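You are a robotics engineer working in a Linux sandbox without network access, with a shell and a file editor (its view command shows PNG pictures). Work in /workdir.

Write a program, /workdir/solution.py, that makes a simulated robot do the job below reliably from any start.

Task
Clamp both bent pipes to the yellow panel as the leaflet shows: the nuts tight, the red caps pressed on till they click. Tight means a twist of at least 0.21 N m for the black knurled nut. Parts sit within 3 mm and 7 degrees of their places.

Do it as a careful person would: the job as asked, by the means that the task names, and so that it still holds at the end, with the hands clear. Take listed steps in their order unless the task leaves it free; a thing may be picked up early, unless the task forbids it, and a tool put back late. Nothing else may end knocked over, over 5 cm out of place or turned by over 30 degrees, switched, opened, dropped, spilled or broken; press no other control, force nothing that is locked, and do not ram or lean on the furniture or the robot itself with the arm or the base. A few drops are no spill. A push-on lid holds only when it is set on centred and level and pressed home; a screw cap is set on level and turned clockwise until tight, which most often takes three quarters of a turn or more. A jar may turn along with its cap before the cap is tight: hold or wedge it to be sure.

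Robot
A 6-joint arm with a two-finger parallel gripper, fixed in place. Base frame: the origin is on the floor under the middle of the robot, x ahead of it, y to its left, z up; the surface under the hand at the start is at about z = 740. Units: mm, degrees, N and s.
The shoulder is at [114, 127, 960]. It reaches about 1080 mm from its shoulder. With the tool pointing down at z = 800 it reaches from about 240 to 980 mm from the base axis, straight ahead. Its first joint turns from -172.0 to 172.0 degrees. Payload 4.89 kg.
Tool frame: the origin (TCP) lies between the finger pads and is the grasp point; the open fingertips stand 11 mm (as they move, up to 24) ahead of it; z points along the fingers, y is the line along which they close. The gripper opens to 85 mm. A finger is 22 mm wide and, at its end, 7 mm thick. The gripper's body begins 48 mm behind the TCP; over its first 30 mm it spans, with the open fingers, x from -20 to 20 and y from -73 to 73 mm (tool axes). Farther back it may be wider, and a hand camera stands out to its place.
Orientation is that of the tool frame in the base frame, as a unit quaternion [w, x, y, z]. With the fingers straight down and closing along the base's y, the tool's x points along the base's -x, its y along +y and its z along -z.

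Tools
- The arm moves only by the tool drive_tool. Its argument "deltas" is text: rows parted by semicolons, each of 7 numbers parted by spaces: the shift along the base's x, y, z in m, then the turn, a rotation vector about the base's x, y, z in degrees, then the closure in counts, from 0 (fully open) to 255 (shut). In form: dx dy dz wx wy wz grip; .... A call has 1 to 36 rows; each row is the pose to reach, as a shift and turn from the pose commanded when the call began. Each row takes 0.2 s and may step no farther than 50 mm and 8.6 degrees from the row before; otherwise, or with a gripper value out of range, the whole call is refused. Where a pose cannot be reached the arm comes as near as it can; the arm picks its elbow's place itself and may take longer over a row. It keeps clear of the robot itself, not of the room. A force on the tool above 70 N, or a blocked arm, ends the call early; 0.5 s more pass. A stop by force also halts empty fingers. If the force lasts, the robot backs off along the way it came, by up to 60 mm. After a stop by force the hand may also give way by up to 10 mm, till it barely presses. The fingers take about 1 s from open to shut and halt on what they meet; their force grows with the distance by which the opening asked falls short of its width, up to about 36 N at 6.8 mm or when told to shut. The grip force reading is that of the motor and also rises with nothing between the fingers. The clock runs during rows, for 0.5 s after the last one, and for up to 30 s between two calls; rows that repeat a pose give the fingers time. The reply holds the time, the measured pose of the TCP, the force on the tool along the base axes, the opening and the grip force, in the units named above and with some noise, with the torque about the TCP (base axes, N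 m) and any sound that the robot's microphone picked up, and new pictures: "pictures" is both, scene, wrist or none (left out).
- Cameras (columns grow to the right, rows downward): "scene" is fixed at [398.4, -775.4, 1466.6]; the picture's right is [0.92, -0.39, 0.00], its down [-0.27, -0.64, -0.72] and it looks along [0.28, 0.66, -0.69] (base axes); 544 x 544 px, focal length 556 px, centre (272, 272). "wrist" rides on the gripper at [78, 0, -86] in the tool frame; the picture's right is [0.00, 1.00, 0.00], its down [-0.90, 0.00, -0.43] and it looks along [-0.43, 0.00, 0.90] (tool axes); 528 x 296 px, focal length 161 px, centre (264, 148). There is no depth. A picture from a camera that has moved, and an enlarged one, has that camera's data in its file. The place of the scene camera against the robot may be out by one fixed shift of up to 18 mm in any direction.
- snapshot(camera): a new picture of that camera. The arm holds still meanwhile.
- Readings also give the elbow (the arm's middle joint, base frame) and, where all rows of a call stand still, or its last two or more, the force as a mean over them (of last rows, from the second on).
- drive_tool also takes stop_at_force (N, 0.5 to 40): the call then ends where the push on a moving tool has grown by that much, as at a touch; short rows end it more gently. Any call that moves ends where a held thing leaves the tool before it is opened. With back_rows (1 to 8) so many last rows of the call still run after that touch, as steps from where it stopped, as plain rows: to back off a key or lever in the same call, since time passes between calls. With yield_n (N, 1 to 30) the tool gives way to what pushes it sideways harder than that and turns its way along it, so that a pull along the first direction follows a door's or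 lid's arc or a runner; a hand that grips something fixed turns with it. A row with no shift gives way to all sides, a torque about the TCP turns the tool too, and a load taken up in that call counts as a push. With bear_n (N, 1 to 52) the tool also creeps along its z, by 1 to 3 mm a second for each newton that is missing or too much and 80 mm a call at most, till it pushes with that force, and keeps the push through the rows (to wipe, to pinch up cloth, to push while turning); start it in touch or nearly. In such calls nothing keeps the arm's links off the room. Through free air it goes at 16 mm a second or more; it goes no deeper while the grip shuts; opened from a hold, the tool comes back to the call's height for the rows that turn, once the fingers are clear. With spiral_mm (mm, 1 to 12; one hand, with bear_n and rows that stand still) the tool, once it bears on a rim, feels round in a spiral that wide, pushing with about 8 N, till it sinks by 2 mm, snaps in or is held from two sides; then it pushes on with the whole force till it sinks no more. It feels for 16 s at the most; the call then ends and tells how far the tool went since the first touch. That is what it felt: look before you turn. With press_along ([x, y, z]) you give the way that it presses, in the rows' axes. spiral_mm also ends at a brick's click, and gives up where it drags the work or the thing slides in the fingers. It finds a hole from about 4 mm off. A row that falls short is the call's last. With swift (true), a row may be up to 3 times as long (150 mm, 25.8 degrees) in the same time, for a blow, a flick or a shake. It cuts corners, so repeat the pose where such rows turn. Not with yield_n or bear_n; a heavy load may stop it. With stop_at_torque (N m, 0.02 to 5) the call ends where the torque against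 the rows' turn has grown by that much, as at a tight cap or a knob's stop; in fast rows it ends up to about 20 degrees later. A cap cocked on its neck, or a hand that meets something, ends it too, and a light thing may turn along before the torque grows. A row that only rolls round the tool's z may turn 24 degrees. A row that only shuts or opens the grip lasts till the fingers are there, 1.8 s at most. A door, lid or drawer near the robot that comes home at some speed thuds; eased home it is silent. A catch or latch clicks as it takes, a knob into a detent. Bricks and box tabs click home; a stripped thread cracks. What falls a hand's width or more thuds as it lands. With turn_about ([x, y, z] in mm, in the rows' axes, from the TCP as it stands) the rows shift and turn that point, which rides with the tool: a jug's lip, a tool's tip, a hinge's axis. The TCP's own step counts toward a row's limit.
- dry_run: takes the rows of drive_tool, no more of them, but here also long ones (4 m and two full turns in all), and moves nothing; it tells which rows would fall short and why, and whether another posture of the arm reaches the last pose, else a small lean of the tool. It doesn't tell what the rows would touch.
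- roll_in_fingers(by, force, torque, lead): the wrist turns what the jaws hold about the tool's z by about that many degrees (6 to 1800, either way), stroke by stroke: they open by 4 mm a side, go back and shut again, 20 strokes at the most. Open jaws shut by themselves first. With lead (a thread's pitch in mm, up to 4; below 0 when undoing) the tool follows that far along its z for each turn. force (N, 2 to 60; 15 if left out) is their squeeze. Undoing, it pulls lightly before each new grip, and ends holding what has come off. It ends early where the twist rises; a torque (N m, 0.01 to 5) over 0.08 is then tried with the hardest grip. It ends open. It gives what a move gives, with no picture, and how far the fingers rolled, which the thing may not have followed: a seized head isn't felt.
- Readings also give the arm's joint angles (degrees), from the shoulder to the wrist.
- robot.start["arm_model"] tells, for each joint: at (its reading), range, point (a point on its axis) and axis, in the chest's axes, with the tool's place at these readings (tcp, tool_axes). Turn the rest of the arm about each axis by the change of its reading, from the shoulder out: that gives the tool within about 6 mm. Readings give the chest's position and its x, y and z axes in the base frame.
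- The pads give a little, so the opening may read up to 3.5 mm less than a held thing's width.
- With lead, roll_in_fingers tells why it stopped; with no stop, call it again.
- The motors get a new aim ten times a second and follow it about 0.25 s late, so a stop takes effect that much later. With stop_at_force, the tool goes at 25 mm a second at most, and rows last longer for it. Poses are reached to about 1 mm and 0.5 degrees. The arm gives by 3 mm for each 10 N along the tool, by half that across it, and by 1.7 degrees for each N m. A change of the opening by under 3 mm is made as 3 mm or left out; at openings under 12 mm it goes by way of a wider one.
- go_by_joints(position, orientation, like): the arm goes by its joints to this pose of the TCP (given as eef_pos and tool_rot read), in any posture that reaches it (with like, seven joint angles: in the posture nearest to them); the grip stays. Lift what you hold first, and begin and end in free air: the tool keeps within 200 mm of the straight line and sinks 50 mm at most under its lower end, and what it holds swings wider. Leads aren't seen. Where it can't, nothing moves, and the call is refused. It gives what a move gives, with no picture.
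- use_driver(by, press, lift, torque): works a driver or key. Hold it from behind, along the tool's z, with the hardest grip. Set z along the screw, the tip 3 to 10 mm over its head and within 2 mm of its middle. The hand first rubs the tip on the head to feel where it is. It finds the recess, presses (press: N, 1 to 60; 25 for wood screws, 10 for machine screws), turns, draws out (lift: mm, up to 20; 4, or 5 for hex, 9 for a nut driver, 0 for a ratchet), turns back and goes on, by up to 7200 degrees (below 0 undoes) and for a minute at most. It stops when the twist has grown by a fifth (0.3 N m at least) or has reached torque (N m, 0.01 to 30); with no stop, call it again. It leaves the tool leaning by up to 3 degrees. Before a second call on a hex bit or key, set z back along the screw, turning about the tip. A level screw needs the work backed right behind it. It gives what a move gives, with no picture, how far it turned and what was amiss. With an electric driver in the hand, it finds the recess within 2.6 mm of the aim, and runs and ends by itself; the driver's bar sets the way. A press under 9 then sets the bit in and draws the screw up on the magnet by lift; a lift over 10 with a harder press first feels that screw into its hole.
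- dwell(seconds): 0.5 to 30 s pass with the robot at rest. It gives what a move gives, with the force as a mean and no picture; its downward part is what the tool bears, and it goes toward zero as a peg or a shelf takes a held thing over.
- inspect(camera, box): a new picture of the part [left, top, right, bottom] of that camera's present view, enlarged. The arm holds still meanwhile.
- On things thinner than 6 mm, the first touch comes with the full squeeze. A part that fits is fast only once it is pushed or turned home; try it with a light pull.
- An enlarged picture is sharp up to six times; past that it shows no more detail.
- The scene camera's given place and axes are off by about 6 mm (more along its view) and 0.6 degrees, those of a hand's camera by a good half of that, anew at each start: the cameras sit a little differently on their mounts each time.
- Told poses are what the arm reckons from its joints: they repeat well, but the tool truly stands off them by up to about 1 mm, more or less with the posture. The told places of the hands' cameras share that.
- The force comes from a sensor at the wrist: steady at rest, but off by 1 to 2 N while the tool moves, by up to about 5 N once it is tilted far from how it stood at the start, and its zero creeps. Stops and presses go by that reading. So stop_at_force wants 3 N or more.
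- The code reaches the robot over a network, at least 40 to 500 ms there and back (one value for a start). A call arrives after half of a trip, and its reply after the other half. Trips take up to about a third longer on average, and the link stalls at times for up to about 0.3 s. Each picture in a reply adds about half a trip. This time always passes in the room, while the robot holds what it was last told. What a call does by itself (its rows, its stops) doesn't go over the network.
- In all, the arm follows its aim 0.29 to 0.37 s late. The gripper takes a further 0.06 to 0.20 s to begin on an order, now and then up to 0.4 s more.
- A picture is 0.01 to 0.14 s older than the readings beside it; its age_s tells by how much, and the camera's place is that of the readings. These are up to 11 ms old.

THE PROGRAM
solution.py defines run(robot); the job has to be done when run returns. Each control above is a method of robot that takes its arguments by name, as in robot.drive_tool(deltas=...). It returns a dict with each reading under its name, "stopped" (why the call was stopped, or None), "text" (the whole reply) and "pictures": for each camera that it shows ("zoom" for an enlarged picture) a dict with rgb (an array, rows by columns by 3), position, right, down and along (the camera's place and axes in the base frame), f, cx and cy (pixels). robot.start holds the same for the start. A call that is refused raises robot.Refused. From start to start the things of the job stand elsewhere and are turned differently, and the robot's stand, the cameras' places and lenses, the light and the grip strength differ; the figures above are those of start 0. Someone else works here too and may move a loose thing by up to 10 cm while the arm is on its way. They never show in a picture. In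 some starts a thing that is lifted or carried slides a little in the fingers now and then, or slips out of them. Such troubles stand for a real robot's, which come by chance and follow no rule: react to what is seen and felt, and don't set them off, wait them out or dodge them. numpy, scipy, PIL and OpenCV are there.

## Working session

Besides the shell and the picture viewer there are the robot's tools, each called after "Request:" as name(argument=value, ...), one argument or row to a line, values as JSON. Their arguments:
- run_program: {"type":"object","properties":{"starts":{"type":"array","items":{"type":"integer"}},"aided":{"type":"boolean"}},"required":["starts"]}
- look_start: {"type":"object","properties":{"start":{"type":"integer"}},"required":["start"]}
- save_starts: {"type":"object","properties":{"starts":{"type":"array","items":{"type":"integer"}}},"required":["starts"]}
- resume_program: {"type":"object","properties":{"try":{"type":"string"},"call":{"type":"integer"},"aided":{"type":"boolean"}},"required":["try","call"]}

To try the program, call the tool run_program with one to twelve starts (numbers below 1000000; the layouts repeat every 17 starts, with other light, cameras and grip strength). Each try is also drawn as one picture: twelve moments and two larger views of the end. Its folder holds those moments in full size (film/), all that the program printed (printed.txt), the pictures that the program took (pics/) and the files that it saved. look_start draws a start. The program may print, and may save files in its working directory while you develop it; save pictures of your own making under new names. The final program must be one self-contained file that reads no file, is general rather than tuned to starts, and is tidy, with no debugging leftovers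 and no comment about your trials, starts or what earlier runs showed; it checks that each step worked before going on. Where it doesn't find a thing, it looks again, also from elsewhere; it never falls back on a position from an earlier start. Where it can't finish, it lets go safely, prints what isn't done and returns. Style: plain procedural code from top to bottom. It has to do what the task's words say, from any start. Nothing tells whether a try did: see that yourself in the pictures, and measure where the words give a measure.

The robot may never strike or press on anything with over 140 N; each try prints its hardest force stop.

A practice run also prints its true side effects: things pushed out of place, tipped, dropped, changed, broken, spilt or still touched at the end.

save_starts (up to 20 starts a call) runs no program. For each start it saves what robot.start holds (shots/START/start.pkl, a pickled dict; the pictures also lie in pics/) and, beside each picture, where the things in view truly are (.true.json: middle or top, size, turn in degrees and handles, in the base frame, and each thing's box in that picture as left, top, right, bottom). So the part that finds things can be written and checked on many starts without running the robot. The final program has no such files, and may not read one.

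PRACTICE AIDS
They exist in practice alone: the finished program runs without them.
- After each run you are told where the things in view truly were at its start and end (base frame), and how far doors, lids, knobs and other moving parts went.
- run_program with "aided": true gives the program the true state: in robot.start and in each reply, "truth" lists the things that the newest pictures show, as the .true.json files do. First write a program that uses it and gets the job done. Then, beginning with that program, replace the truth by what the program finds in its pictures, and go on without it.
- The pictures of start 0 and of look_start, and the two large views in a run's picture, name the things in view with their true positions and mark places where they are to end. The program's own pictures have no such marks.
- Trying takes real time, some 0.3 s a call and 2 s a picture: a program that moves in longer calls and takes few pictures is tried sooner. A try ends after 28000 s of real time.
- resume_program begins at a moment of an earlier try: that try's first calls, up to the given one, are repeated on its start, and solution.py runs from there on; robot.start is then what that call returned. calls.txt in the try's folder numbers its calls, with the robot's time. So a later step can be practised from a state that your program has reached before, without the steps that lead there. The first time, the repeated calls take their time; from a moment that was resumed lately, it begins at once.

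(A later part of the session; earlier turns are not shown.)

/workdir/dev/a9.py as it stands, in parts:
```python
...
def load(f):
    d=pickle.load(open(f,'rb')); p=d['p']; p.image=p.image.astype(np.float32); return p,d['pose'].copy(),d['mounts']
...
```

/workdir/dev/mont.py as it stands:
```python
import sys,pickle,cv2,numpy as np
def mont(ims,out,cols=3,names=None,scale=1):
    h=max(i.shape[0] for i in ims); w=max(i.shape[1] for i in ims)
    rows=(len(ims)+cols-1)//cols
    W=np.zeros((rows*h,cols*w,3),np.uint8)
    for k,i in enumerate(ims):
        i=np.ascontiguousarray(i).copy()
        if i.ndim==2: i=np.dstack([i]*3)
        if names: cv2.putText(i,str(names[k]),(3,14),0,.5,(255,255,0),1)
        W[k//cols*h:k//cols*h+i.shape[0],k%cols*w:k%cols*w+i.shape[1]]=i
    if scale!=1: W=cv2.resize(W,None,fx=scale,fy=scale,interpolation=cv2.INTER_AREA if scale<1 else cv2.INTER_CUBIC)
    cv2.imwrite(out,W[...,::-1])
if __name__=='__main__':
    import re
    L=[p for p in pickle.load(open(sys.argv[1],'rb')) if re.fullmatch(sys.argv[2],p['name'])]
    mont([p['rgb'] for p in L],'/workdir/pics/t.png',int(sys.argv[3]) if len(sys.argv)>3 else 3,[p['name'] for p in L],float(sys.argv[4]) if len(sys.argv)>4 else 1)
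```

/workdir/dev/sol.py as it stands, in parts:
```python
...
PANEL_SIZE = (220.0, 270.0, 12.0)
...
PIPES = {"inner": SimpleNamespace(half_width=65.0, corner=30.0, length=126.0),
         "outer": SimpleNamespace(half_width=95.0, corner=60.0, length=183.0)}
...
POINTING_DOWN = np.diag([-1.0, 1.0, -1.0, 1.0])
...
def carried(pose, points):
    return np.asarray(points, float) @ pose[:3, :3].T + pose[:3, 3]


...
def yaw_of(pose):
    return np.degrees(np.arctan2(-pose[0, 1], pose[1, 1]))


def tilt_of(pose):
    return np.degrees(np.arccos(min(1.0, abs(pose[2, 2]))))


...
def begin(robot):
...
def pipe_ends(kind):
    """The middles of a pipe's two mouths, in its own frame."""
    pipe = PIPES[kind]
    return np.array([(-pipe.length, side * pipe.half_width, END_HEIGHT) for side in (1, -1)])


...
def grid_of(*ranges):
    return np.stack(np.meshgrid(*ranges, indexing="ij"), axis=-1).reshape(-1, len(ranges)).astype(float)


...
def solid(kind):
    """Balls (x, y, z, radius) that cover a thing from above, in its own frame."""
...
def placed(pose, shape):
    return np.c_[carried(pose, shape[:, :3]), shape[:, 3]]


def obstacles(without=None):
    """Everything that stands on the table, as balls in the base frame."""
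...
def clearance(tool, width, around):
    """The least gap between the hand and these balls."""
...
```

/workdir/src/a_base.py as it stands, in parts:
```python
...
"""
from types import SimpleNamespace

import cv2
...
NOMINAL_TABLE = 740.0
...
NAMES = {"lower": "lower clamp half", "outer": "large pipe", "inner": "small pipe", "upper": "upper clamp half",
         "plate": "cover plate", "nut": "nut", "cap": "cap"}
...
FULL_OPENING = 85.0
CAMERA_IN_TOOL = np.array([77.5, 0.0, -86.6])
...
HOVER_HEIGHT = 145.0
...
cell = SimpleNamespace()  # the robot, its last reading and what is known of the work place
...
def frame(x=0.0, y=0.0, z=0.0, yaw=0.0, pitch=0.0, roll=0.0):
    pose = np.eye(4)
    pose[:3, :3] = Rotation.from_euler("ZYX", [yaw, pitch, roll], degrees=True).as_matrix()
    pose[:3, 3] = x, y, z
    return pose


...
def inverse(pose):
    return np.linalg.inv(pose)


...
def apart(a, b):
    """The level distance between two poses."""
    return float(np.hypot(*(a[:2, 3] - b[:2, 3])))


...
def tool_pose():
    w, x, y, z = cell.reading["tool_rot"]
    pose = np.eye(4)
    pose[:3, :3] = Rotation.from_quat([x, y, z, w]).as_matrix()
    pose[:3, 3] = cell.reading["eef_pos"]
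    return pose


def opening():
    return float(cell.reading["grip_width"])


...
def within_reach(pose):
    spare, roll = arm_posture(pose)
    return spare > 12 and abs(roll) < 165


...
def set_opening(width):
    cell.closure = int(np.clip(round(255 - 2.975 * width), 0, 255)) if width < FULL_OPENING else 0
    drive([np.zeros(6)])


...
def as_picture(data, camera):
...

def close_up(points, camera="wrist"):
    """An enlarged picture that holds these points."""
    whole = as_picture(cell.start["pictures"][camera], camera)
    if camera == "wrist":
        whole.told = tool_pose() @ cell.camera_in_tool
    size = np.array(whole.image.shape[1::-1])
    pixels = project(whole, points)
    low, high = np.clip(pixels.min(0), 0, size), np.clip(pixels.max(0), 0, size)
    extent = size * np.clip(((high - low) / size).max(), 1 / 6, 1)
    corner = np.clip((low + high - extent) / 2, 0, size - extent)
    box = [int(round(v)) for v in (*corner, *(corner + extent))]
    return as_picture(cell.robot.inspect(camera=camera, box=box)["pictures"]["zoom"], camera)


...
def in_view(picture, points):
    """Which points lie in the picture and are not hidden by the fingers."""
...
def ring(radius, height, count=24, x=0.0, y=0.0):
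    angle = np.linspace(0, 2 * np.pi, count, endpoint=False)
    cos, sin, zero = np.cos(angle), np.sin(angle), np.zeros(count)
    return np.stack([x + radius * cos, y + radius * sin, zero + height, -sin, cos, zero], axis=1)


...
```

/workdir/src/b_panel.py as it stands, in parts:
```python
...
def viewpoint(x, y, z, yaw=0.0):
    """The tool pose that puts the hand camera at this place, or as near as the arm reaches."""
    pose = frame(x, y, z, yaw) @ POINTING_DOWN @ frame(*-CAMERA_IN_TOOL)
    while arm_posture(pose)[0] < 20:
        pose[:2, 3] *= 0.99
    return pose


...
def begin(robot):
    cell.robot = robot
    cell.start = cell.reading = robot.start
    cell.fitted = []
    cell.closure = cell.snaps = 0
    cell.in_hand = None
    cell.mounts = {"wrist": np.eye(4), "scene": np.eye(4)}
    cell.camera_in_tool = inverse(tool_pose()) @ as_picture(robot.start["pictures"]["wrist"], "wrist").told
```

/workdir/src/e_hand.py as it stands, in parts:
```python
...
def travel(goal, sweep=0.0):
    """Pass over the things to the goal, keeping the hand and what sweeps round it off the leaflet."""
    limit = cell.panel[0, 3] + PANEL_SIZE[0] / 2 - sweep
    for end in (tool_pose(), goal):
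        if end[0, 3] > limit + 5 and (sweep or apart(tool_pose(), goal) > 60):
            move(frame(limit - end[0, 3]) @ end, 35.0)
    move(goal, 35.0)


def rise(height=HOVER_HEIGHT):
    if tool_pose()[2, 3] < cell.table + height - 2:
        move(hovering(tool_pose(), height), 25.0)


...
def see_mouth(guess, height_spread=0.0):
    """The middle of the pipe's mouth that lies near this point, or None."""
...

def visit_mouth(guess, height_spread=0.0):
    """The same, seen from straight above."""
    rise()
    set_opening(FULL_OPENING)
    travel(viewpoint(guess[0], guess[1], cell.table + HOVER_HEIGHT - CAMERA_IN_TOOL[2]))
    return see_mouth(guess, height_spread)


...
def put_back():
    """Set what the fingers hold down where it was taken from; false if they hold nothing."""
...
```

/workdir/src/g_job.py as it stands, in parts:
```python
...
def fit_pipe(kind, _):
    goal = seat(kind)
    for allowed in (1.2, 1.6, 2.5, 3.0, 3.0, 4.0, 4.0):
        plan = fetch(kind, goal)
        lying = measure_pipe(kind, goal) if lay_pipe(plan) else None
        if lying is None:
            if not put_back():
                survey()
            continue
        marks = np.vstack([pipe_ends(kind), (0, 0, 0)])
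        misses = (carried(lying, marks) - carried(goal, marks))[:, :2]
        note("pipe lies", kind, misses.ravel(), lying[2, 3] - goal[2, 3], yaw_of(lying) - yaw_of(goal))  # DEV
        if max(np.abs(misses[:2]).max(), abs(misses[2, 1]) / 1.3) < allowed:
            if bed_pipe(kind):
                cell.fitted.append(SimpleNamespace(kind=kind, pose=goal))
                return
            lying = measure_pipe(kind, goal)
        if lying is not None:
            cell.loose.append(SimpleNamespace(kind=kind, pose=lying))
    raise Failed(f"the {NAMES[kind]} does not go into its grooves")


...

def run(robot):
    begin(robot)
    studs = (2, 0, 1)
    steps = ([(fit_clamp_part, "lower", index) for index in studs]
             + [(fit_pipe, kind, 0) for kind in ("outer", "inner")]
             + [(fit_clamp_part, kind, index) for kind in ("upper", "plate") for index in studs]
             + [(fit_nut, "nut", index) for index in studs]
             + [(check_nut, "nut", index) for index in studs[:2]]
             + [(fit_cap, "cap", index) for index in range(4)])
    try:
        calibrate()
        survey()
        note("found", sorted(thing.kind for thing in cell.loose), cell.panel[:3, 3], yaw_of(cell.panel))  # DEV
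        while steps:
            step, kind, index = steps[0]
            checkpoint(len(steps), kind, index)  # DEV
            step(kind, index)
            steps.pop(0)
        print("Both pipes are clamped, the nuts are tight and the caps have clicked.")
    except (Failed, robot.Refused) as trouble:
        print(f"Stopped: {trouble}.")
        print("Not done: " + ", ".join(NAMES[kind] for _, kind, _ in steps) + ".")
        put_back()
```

View /workdir/runs/042_start40/film.png

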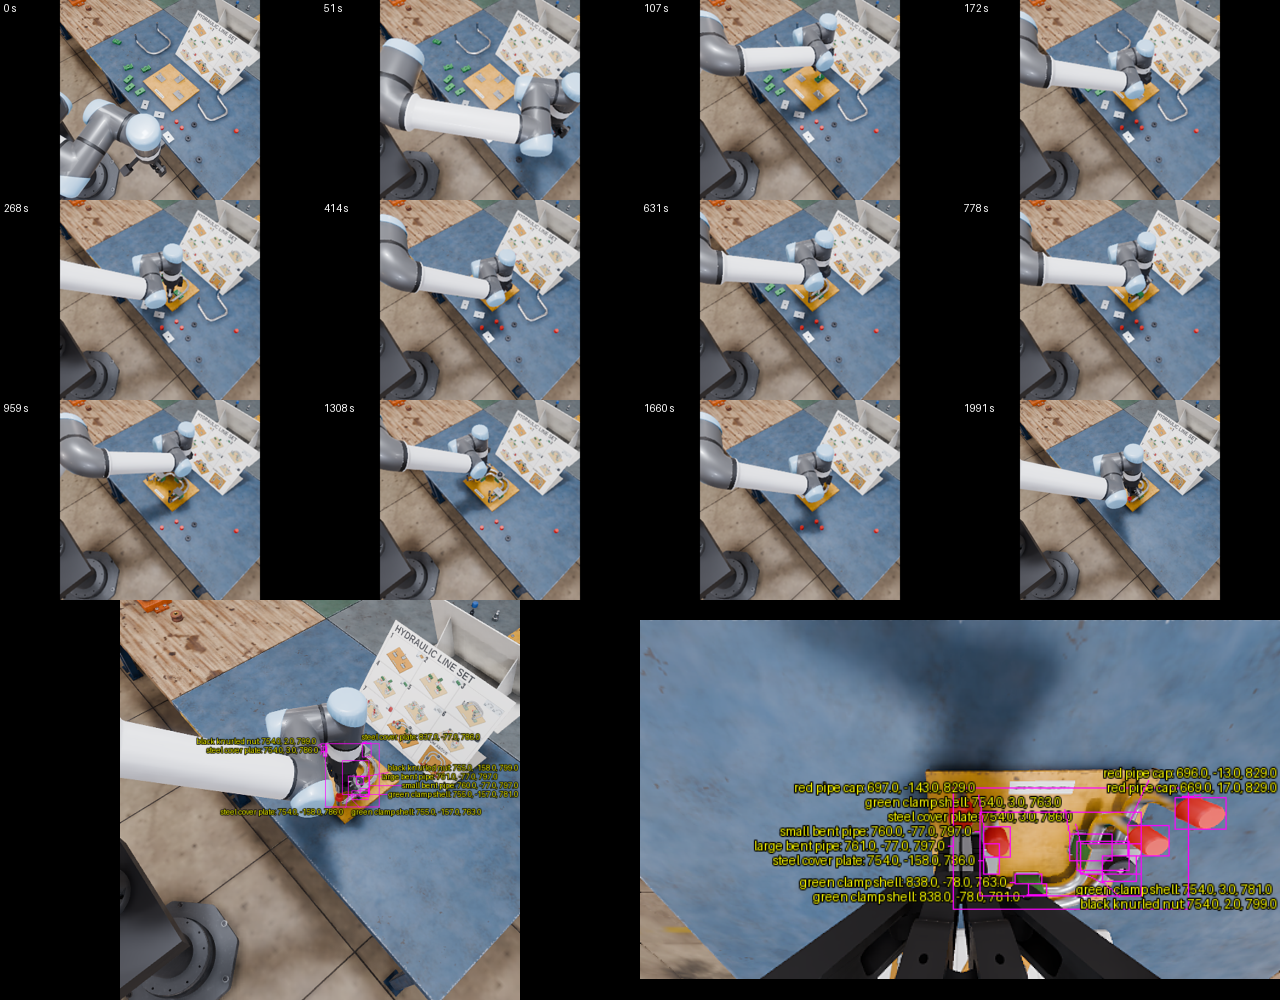

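View /workdir/runs/042_start39/film.png

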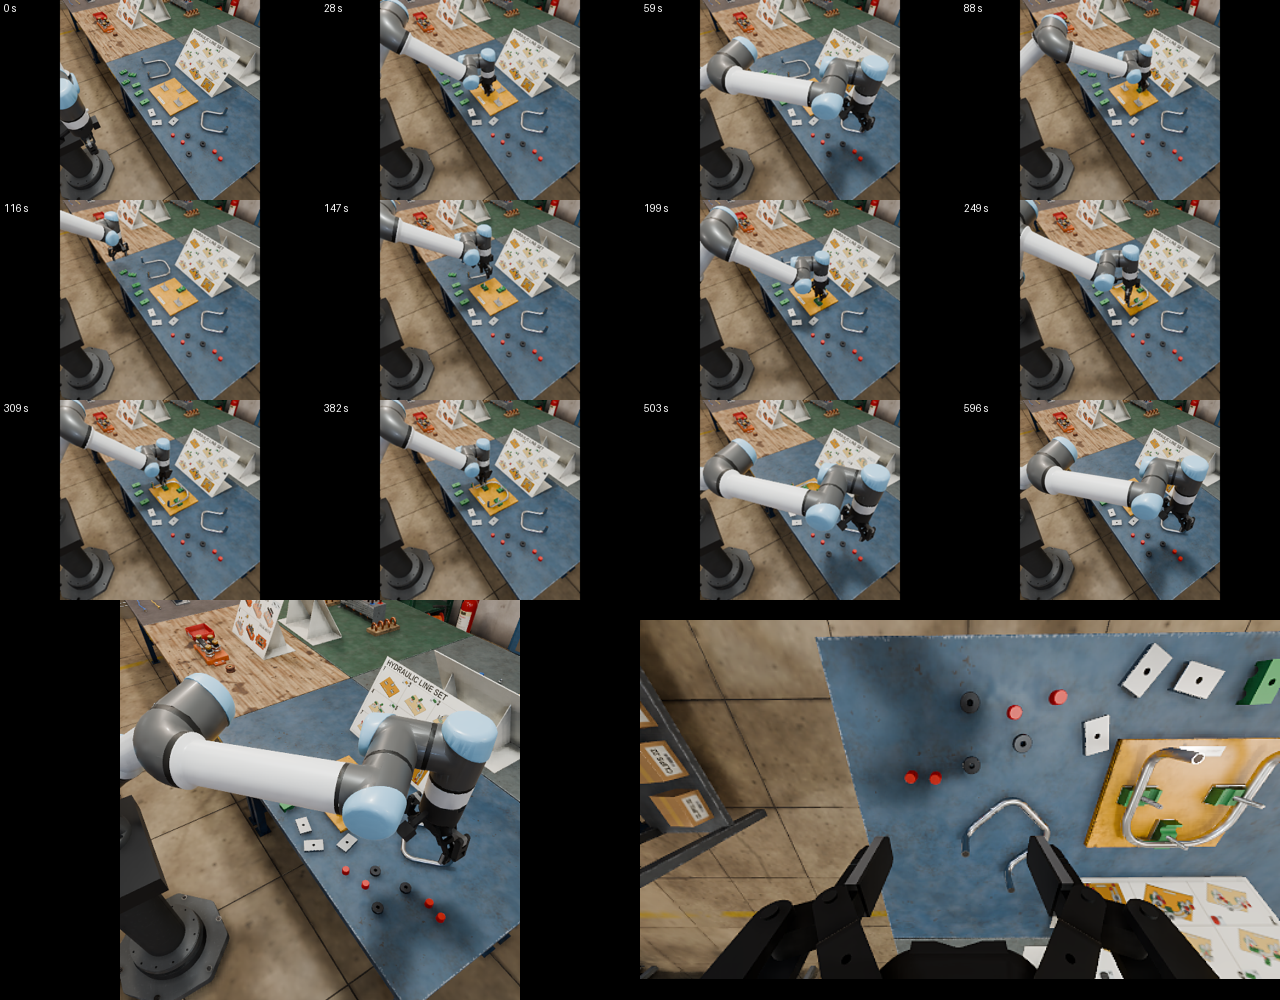

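```bash
cd /workdir && cat dev/nv.py; python3 dev/nv.py '042_start39' 2 1 16 17 18 19; head -20 runs/042_start39/printed.txt | cut -c1-200
```

```text
import sys,glob,cv2
import os
if os.path.exists("/workdir/pics/t.png"): os.remove("/workdir/pics/t.png")
sys.path.insert(0,'/workdir/dev')
from mont import mont
# nv.py run cols scale n n n
d=glob.glob(f'/workdir/runs/{sys.argv[1]}')[0]
fs=[glob.glob(f'{d}/n{int(n):03d}*.jpg')[0] for n in sys.argv[4:]]
mont([cv2.imread(f)[...,::-1] for f in fs],'/workdir/pics/t.png',int(sys.argv[2]),[f.split('/')[-1][:-4] for f in fs],float(sys.argv[3]))
  53.0 found ['cap', 'cap', 'cap', 'cap', 'inner', 'lower', 'lower', 'lower', 'nut', 'nut', 'nut', 'outer', 'plate', 'plate', 'plate', 'upper', 'upper', 'upper'] [ 768.34 -178.12  752.34] 0.04 
== STEP 20 lower 2 t=53.0
  66.1 look lower 0.83 1.00 [-0.34 -0.15] [n001]
  74.8 gripped lower 30.00 lean 0.00 30.10 35.80 [-0.2, 0.1, 0.8] [556.34 107.67 770.68] 
  83.0 in hand lower 0.92 [-0.58 -0.02  0.08] [-0.   -0.54  0.02] 30.10 [n002]
  88.5 down lower [ 0.    0.02 -0.08] entry 50.50 [0.2, -0.5, 1.1] 
  89.9 work in True 0.00 -0.1 end -0.1 
 104.3 excess lower 2 -0.67 
== STEP 19 lower 0 t=104.3
 115.8 look lower 0.85 1.00 [-0.   -0.29] [n003]
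 125.0 gripped lower 56.00 lean 0.00 56.00 34.50 [0.3, 0.1, 0.6] [588.26 221.09 764.91] 
 133.4 in hand lower 0.79 [-0.13  0.35  0.02] [-0.    0.36  0.  ] 56.00 [n004]
 139.0 down lower [-0.33 -0.12  0.38] entry 50.50 [0.8, -0.1, 1.3] 
 140.4 work in True 0.00 0.1 end 0.1 
 154.8 excess lower 0 -0.37 
== STEP 18 lower 1 t=154.8
 162.3 look lower 0.86 0.89 [-0.16  0.8 ] [n005]
 171.8 gripped lower 56.00 lean 0.00 56.00 35.30 [0.0, 0.0, 0.7] [632.25 156.23 764.91] 
 180.1 in hand lower 0.72 [ 0.45 -0.59  0.04] [ 0.01 -0.07 -0.01] 56.00 [n006]
 185.5 down lower [-0.23 -0.03  2.46] entry 50.50 [0.0, -0.1, -0.4] 
```

View /workdir/pics/t.png

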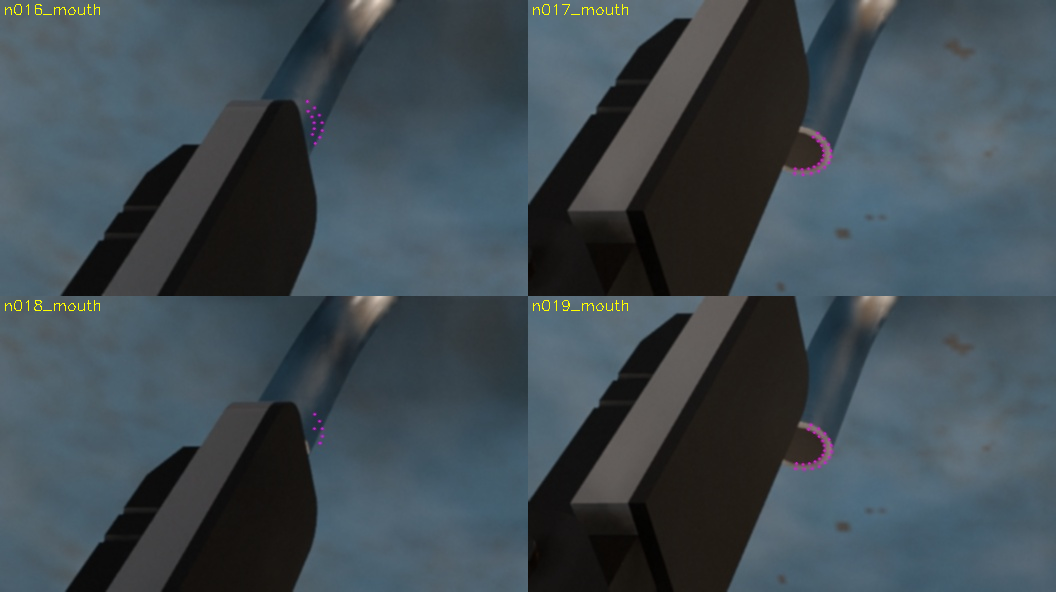

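```bash
cd /workdir && python3 - <<'EOF'
import re
def sub(f,a,b):
    s=open(f).read(); assert s.count(a)==1,(f,a,s.count(a)); open(f,'w').write(s.replace(a,b))
sub('src/a_base.py','''def close_up(points, camera="wrist"):
    """An enlarged picture that holds these points."""
    whole = as_picture(cell.start["pictures"][camera], camera)
    if camera == "wrist":
        whole.told = tool_pose() @ cell.camera_in_tool
    size''','''def view_from(tool):
    """A stand-in for the hand camera's picture at this tool pose, to reckon with."""
    return SimpleNamespace(**{**vars(cell.first_view), "told": tool @ cell.camera_in_tool, "tool": tool, "opening": opening()})


def close_up(points):
    """An enlarged picture of the hand camera that holds these points."""
    whole = view_from(tool_pose())
    size''')
sub('src/a_base.py','''    return as_picture(cell.robot.inspect(camera=camera, box=box)["pictures"]["zoom"], camera)''','''    return as_picture(cell.robot.inspect(camera="wrist", box=box)["pictures"]["zoom"], "wrist")''')
sub('src/b_panel.py','''    cell.fitted = []
''','''    cell.table = NOMINAL_TABLE
    cell.loose, cell.fitted = [], []
''')
sub('src/b_panel.py','''    cell.camera_in_tool = inverse(tool_pose()) @ as_picture(robot.start["pictures"]["wrist"], "wrist").told
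''','''    cell.first_view = as_picture(robot.start["pictures"]["wrist"], "wrist")
    cell.camera_in_tool = inverse(tool_pose()) @ cell.first_view.told
''')
sub('src/e_hand.py','''def visit_mouth(guess, height_spread=0.0):
    """The same, seen from straight above."""
    rise()
    set_opening(FULL_OPENING)
    travel(viewpoint(guess[0], guess[1], cell.table + HOVER_HEIGHT - CAMERA_IN_TOOL[2]))
    return see_mouth(guess, height_spread)
''','''def views_of(point):
    """Tool poses from which the hand camera sees this point past the fingers, the steepest view first."""
    around = obstacles()
    options = []
    for yaw, back in grid_of(range(-150, 151, 30), (0, 50, 100)):
        tool = viewpoint(point[0] - back, point[1], cell.table + HOVER_HEIGHT - CAMERA_IN_TOOL[2], yaw)
        if (within_reach(tool) and in_view(view_from(tool), point + ring(16, 0)[:, :3]).all()
                and clearance(tool, FULL_OPENING, around) > 12):
            options.append((apart(tool @ cell.camera_in_tool, frame(*point)) + abs(yaw) / 5, tool))
    return [tool for _, tool in sorted(options, key=lambda option: option[0])]


def visit_mouth(guess, height_spread=0.0):
    """Go and look for a pipe's mouth from above, from a second place if need be."""
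    rise()
    set_opening(FULL_OPENING)
    for tool in views_of(guess)[:2]:
        travel(tool)
        mouth = see_mouth(guess, height_spread)
        if mouth is not None:
            return mouth
    return None
''')
sub('src/g_job.py','for allowed in (1.2, 1.6, 2.5, 3.0, 3.0, 4.0, 4.0):','for allowed in (2.3, 2.6, 3.0, 3.0, 3.5, 4.0, 4.0):')
sub('src/g_job.py','''        print("Not done: " + ", ".join(NAMES[kind] for _, kind, _ in steps) + ".")
        put_back()
''','''        left = Counter(NAMES[kind] for step, kind, _ in steps if step is not check_nut)
        print("Not done: " + ", ".join(f"{count} x {name}" for name, count in left.items()) + ".")
    withdraw()
''')
sub('src/g_job.py','''def run(robot):
''','''def withdraw():
    """Set down whatever is still held, and take the open hand clear of the work."""
    try:
        put_back()
        set_opening(FULL_OPENING)
        travel(viewpoint(*cell.panel[:2, 3] - (60, 0), cell.table + 350))
    except (Failed, cell.robot.Refused) as trouble:
        print(f"The hand could not be taken right away: {trouble}.")
        set_opening(FULL_OPENING)


def run(robot):
''')
sub('src/b_panel.py','''    cell.table = NOMINAL_TABLE
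''','''    cell.table = NOMINAL_TABLE
    cell.panel = frame(*robot.start["eef_pos"][:2], NOMINAL_TABLE)
''')
sub('src/a_base.py','from types import SimpleNamespace\n','from collections import Counter\nfrom types import SimpleNamespace\n')
EOF
cat dev/t11.py; cat dev/off.py
```

```text
from off import *
import time,collections,copy
rng=np.random.default_rng(int(sys.argv[1])); R=collections.defaultdict(lambda:[0,0,0]); bad=[]
for s in range(17,34):
    d=pickle.load(open(f'sv/{s}.found','rb')); vars(cell).update(d); cell.fitted=[]
    cell.start=pickle.load(open(f'../shots/{s%17}/start.pkl','rb'))
    for kind,n in [('lower',3),('outer',1),('inner',1),('upper',3),('plate',3),('nut',3),('cap',4)]:
        for i in range(n):
            idx=(2,0,1)[i] if n==3 else i; target=seat(kind,idx)
            pl=best_plan([x for x in cell.loose if x.kind==kind],target); th=pl.thing; keep=th.pose.copy()
            ar=obstacles(th); tree=cKDTree(ar[:,:2])
            for k in range(3 if kind in PIPES else 1):
              for _ in range(100):
                a=rng.uniform(0,360); r=rng.uniform(40,100); th.pose=frame(*frame(yaw=a)[:3,0]*r)@keep@frame(yaw=rng.uniform(-20,20))
                sh=placed(th.pose,solid(kind)); dd,j=tree.query(sh[:,:2]); e=carried(inverse(cell.panel),sh[:,:3])
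                if (dd-sh[:,3]-ar[j,3]).min()>4.5 and e[:,0].min()>-250 and abs(e[:,1]).max()<595: break
              else: continue
              R[kind][0]+=1
              if not best_plan([th],target):
                R[kind][1]+=1; t=time.time(); dr=plan_drag(th,target)
                if dr is None: R[kind][2]+=1
                print(s,kind,idx,th.pose[:2,3],carried(inverse(cell.panel),th.pose[:3,3])[:2],None if dr is None else (round(tilt_of(dr[0])),dr[1]),'%.1f'%(time.time()-t),flush=True)
            th.pose=keep
            cell.loose=[x for x in cell.loose if x is not th]; th.pose=pl.goal; cell.fitted.append(th)
print(dict(R))
import sys,json,glob,pickle; sys.path.insert(0,'/workdir/dev')
import sol
from sol import *
from mont import mont
np.set_printoptions(precision=2,suppress=True,linewidth=200)
MOUNT0=np.eye(4); MOUNT0[:3,:3]=Rotation.from_euler('xyz',[-25.47,0,90],degrees=True).as_matrix(); MOUNT0[:3,3]=[77.5,-.1,-86.6]
cell.mounts={'wrist':np.eye(4),'scene':np.eye(4)}
cell.reading=dict(tool_rot=[0,0,1,0],eef_pos=[0,0,2000],grip_width=85)
def loadpic(f,camera='wrist',width=85):
    d=json.load(open(f[:-4]+'.json')); d['rgb']=cv2.imread(f)[...,::-1]
    p=as_picture(d,camera); p.opening=width
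    if camera=='wrist': p.tool=p.told@inverse(MOUNT0)
    return p
def overlay(p,items=(),pts=None):
    im=np.clip(p.image,0,255).astype(np.uint8).copy()
    for outline,pose in items:
        E=visible_outline(p,outline,pose)
        for u,v in project(p,carried(pose,E[:,:3])): cv2.circle(im,(int((u-.5)*16),int((v-.5)*16)),13,(255,0,255),-1,cv2.LINE_AA,4)
    if pts is not None:
        for u,v in project(p,pts): cv2.circle(im,(int((u-.5)*16),int((v-.5)*16)),24,(0,255,255),-1,cv2.LINE_AA,4)
    return im
def loadsv(f):
    d=pickle.load(open(f,'rb'))
    for p in d['pics']: p.image=p.image.astype(np.float32)
    cell.panel,cell.table,cell.mounts=d['panel'],d['table'],d['mounts']
    return d['pics']
```

```bash
cd /workdir && python3 dev/build.py && cd dev && cat > t12.py <<'EOF'
from off import *
import time,collections
rng=np.random.default_rng(1); N=0; none=0; far=[]
for s in range(17,34):
    st=pickle.load(open(f'../shots/{s%17}/start.pkl','rb'))
    begin(SimpleNamespace(start=st))
    d=pickle.load(open(f'sv/{s}.found','rb')); vars(cell).update(d); cell.fitted=[]
    for th in [x for x in cell.loose if x.kind in PIPES]:
        keep=th.pose.copy(); ar=obstacles(th); tree=cKDTree(ar[:,:2])
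        for k in range(4):
            if k:
              for _ in range(100):
                a=rng.uniform(0,360); r=rng.uniform(40,100); th.pose=frame(*frame(yaw=a)[:3,0]*r)@keep@frame(yaw=rng.uniform(-20,20))
                sh=placed(th.pose,solid(th.kind)); dd,j=tree.query(sh[:,:2]); e=carried(inverse(cell.panel),sh[:,:3])
                if (dd-sh[:,3]-ar[j,3]).min()>4.5 and e[:,0].min()>-250 and abs(e[:,1]).max()<595: break
              else: continue
            for m in carried(th.pose,pipe_ends(th.kind)):
                t=time.time(); v=views_of(m); N+=1
                if not v: none+=1; print('NONE',s,k,th.kind,m)
                else:
                    o=apart(v[0]@cell.camera_in_tool,frame(*m))
                    if o>3 or abs(yaw_of(v[0]))>1: print(s,k,th.kind,m,len(v),'off %.0f yaw %.0f'%(o,yaw_of(v[0])),'%.2f s'%(time.time()-t))
        th.pose=keep
print(N,none)
EOF
python3 t12.py | tail -60
```

```text
29 1 inner [ 855.63 -272.46  808.84] 26 off 1 yaw 60 0.04 s
29 2 inner [ 988.91 -330.    808.84] 23 off 39 yaw 120 0.05 s
29 2 inner [ 877.45 -263.1   808.84] 26 off 1 yaw 60 0.05 s
29 3 inner [1025.67 -353.25  808.84] 12 off 118 yaw 90 0.04 s
29 3 inner [ 902.99 -310.27  808.84] 26 off 1 yaw 90 0.04 s
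29 0 outer [1039.24  141.43  808.84] 18 off 30 yaw -150 0.05 s
29 0 outer [1026.68  331.02  808.84] 12 off 111 yaw -90 0.04 s
29 1 outer [1099.01   61.16  808.84] 12 off 150 yaw -90 0.05 s
29 1 outer [1123.39  249.59  808.84] 9 off 188 yaw -90 0.05 s
29 2 outer [1061.77  181.21  808.84] 13 off 110 yaw 120 0.04 s
29 2 outer [1094.5   368.37  808.84] 8 off 188 yaw -90 0.04 s
29 3 outer [1076.22  198.64  808.84] 12 off 139 yaw -90 0.04 s
29 3 outer [1077.64  388.64  808.84] 8 off 187 yaw -90 0.04 s
30 0 inner [ 852.83 -561.38  808.46] 20 off 19 yaw 120 0.04 s
30 0 inner [ 947.55 -650.43  808.46] 9 off 208 yaw 60 0.05 s
30 1 inner [ 823.88 -443.79  808.46] 26 off 1 yaw 60 0.05 s
30 1 inner [ 902.71 -547.17  808.46] 12 off 86 yaw 90 0.04 s
30 2 inner [ 841.86 -680.35  808.46] 13 off 123 yaw 90 0.04 s
30 2 inner [ 951.23 -750.63  808.46] 4 off 304 yaw 30 0.05 s
30 3 inner [ 844.82 -669.27  808.46] 13 off 115 yaw 90 0.04 s
30 3 inner [ 956.23 -736.27  808.46] 4 off 303 yaw 30 0.05 s
30 0 outer [925.84  89.4  808.46] 27 off 1 yaw 90 0.04 s
30 1 outer [970.8  124.5  808.46] 27 off 1 yaw -120 0.03 s
30 2 outer [942.78  45.68 808.46] 27 off 1 yaw -90 0.05 s
30 3 outer [1021.7   106.93  808.46] 21 off 10 yaw -150 0.04 s
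31 0 inner [ 721.07 -634.71  808.64] 25 off 1 yaw 90 0.03 s
31 0 inner [ 849.71 -615.97  808.64] 15 off 76 yaw 90 0.03 s
31 1 inner [ 753.33 -621.17  808.64] 24 off 1 yaw 90 0.03 s
31 1 inner [ 883.32 -619.51  808.64] 14 off 104 yaw 90 0.04 s
31 2 inner [ 697.56 -654.48  808.64] 25 off 1 yaw 90 0.02 s
31 2 inner [ 816.69 -602.45  808.64] 19 off 10 yaw 150 0.03 s
31 3 inner [ 767.23 -570.01  808.64] 25 off 1 yaw 90 0.03 s
31 3 inner [ 889.85 -526.82  808.64] 20 off 29 yaw 120 0.04 s
31 0 outer [830.72  96.35 808.64] 20 off 1 yaw 30 0.04 s
31 1 outer [911.42 121.93 808.64] 12 off 1 yaw 90 0.03 s
31 2 outer [848.3  114.23 808.64] 19 off 1 yaw 30 0.03 s
31 3 outer [772.31  18.43 808.64] 23 off 1 yaw 60 0.05 s
32 3 inner [ 712.68 -531.19  808.23] 25 off 1 yaw 30 0.03 s
32 0 outer [904.92  61.47 808.23] 26 off 1 yaw -90 0.04 s
32 0 outer [915.8  251.16 808.23] 27 off 1 yaw -90 0.02 s
32 1 outer [1005.12   51.93  808.23] 15 off 1 yaw -150 0.04 s
32 1 outer [987.52 241.11 808.23] 22 off 1 yaw -150 0.03 s
32 2 outer [872.71  -3.38 808.23] 27 off 1 yaw 30 0.05 s
32 2 outer [873.67 186.62 808.23] 27 off 1 yaw -60 0.02 s
32 3 outer [898.42 -38.4  808.23] 25 off 1 yaw -90 0.05 s
32 3 outer [945.18 145.76 808.23] 27 off 1 yaw -90 0.03 s
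33 0 inner [ 997.55 -374.3   808.17] 13 off 97 yaw 90 0.04 s
33 0 inner [ 869.54 -396.95  808.17] 26 off 1 yaw 90 0.03 s
33 1 inner [1051.29 -316.2   808.17] 11 off 132 yaw 90 0.05 s
33 1 inner [ 929.31 -361.15  808.17] 25 off 1 yaw 120 0.04 s
33 2 inner [1055.39 -301.28  808.17] 11 off 132 yaw 90 0.05 s
33 2 inner [ 925.47 -305.92  808.17] 26 off 1 yaw 120 0.05 s
33 3 inner [ 983.16 -431.53  808.17] 13 off 107 yaw 90 0.04 s
33 3 inner [ 853.2  -428.34  808.17] 26 off 1 yaw 90 0.03 s
33 0 outer [955.86 391.82 808.17] 22 off 20 yaw -150 0.03 s
33 1 outer [1031.39  406.14  808.17] 11 off 138 yaw -90 0.04 s
33 1 outer [842.25 424.19 808.17] 26 off 1 yaw -90 0.02 s
33 2 outer [949.69 418.57 808.17] 22 off 39 yaw -120 0.03 s
33 3 outer [927.71 441.8  808.17] 22 off 29 yaw -120 0.03 s
272 0
```

```bash
cd /workdir/dev && cat > t13.py <<'EOF'
from off import *
for s in range(17,34):
    st=pickle.load(open(f'../shots/{s%17}/start.pkl','rb'))
    begin(SimpleNamespace(start=st))
    d=pickle.load(open(f'sv/{s}.found','rb')); vars(cell).update(d); cell.fitted=[]; cell.loose=[]
    ar=obstacles(); ar=ar[ar[:,2]>cell.table+70]
    limit=cell.panel[0,3]+110
    res={}
    for lean in (0,16,32):
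        res[lean]=min(clearance(frame(limit,y,cell.table+145,yaw,l)@POINTING_DOWN,85,ar) for y in cell.panel[1,3]+np.arange(-300,301,50) for yaw in range(0,360,30) for l in {lean,-lean})
    print(s,carried(inverse(cell.panel),cell.leaflet[:3,3])[:2],'%.0f'%yaw_of(cell.leaflet),{k:round(v) for k,v in res.items()})
EOF
python3 t13.py
```

```text
17 [ 185. -100.] -6 {0: 37, 16: 10, 32: -17}
18 [209. -70.] -6 {0: 58, 16: 32, 32: 2}
19 [206. -88.] 0 {0: 76, 16: 49, 32: 20}
20 [185. -82.] 6 {0: 36, 16: 10, 32: -18}
21 [212. 119.] -8 {0: 54, 16: 27, 32: -2}
22 [209.  56.] 0 {0: 78, 16: 52, 32: 22}
23 [197. -34.] -1 {0: 65, 16: 38, 32: 8}
24 [152. -88.] 3 {0: 17, 16: -8, 32: -30}
25 [206.   8.] -2 {0: 69, 16: 43, 32: 13}
26 [212. -79.] -3 {0: 72, 16: 45, 32: 16}
27 [221. -34.] 1 {0: 86, 16: 59, 32: 30}
28 [200. -37.] -7 {0: 46, 16: 20, 32: -9}
29 [ 227. -127.] 0 {0: 95, 16: 68, 32: 39}
30 [179.  74.] -7 {0: 28, 16: 2, 32: -25}
31 [170.  -4.] 7 {0: 19, 16: -7, 32: -28}
32 [218. -16.] -2 {0: 80, 16: 54, 32: 24}
33 [209.  14.] -4 {0: 65, 16: 39, 32: 9}
```

```bash
cd /workdir && python3 - <<'EOF'
def sub(f,a,b):
    s=open(f).read(); assert s.count(a)==1,(f,a,s.count(a)); open(f,'w').write(s.replace(a,b))
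sub('src/e_hand.py','''    limit = cell.panel[0, 3] + PANEL_SIZE[0] / 2 - sweep
''','''    limit = cell.panel[0, 3] + PANEL_SIZE[0] / 2 - sweep - 2 * max(tilt_of(tool_pose()), tilt_of(goal))
''')
EOF
python3 dev/build.py dev
```

```text
(no output)
```

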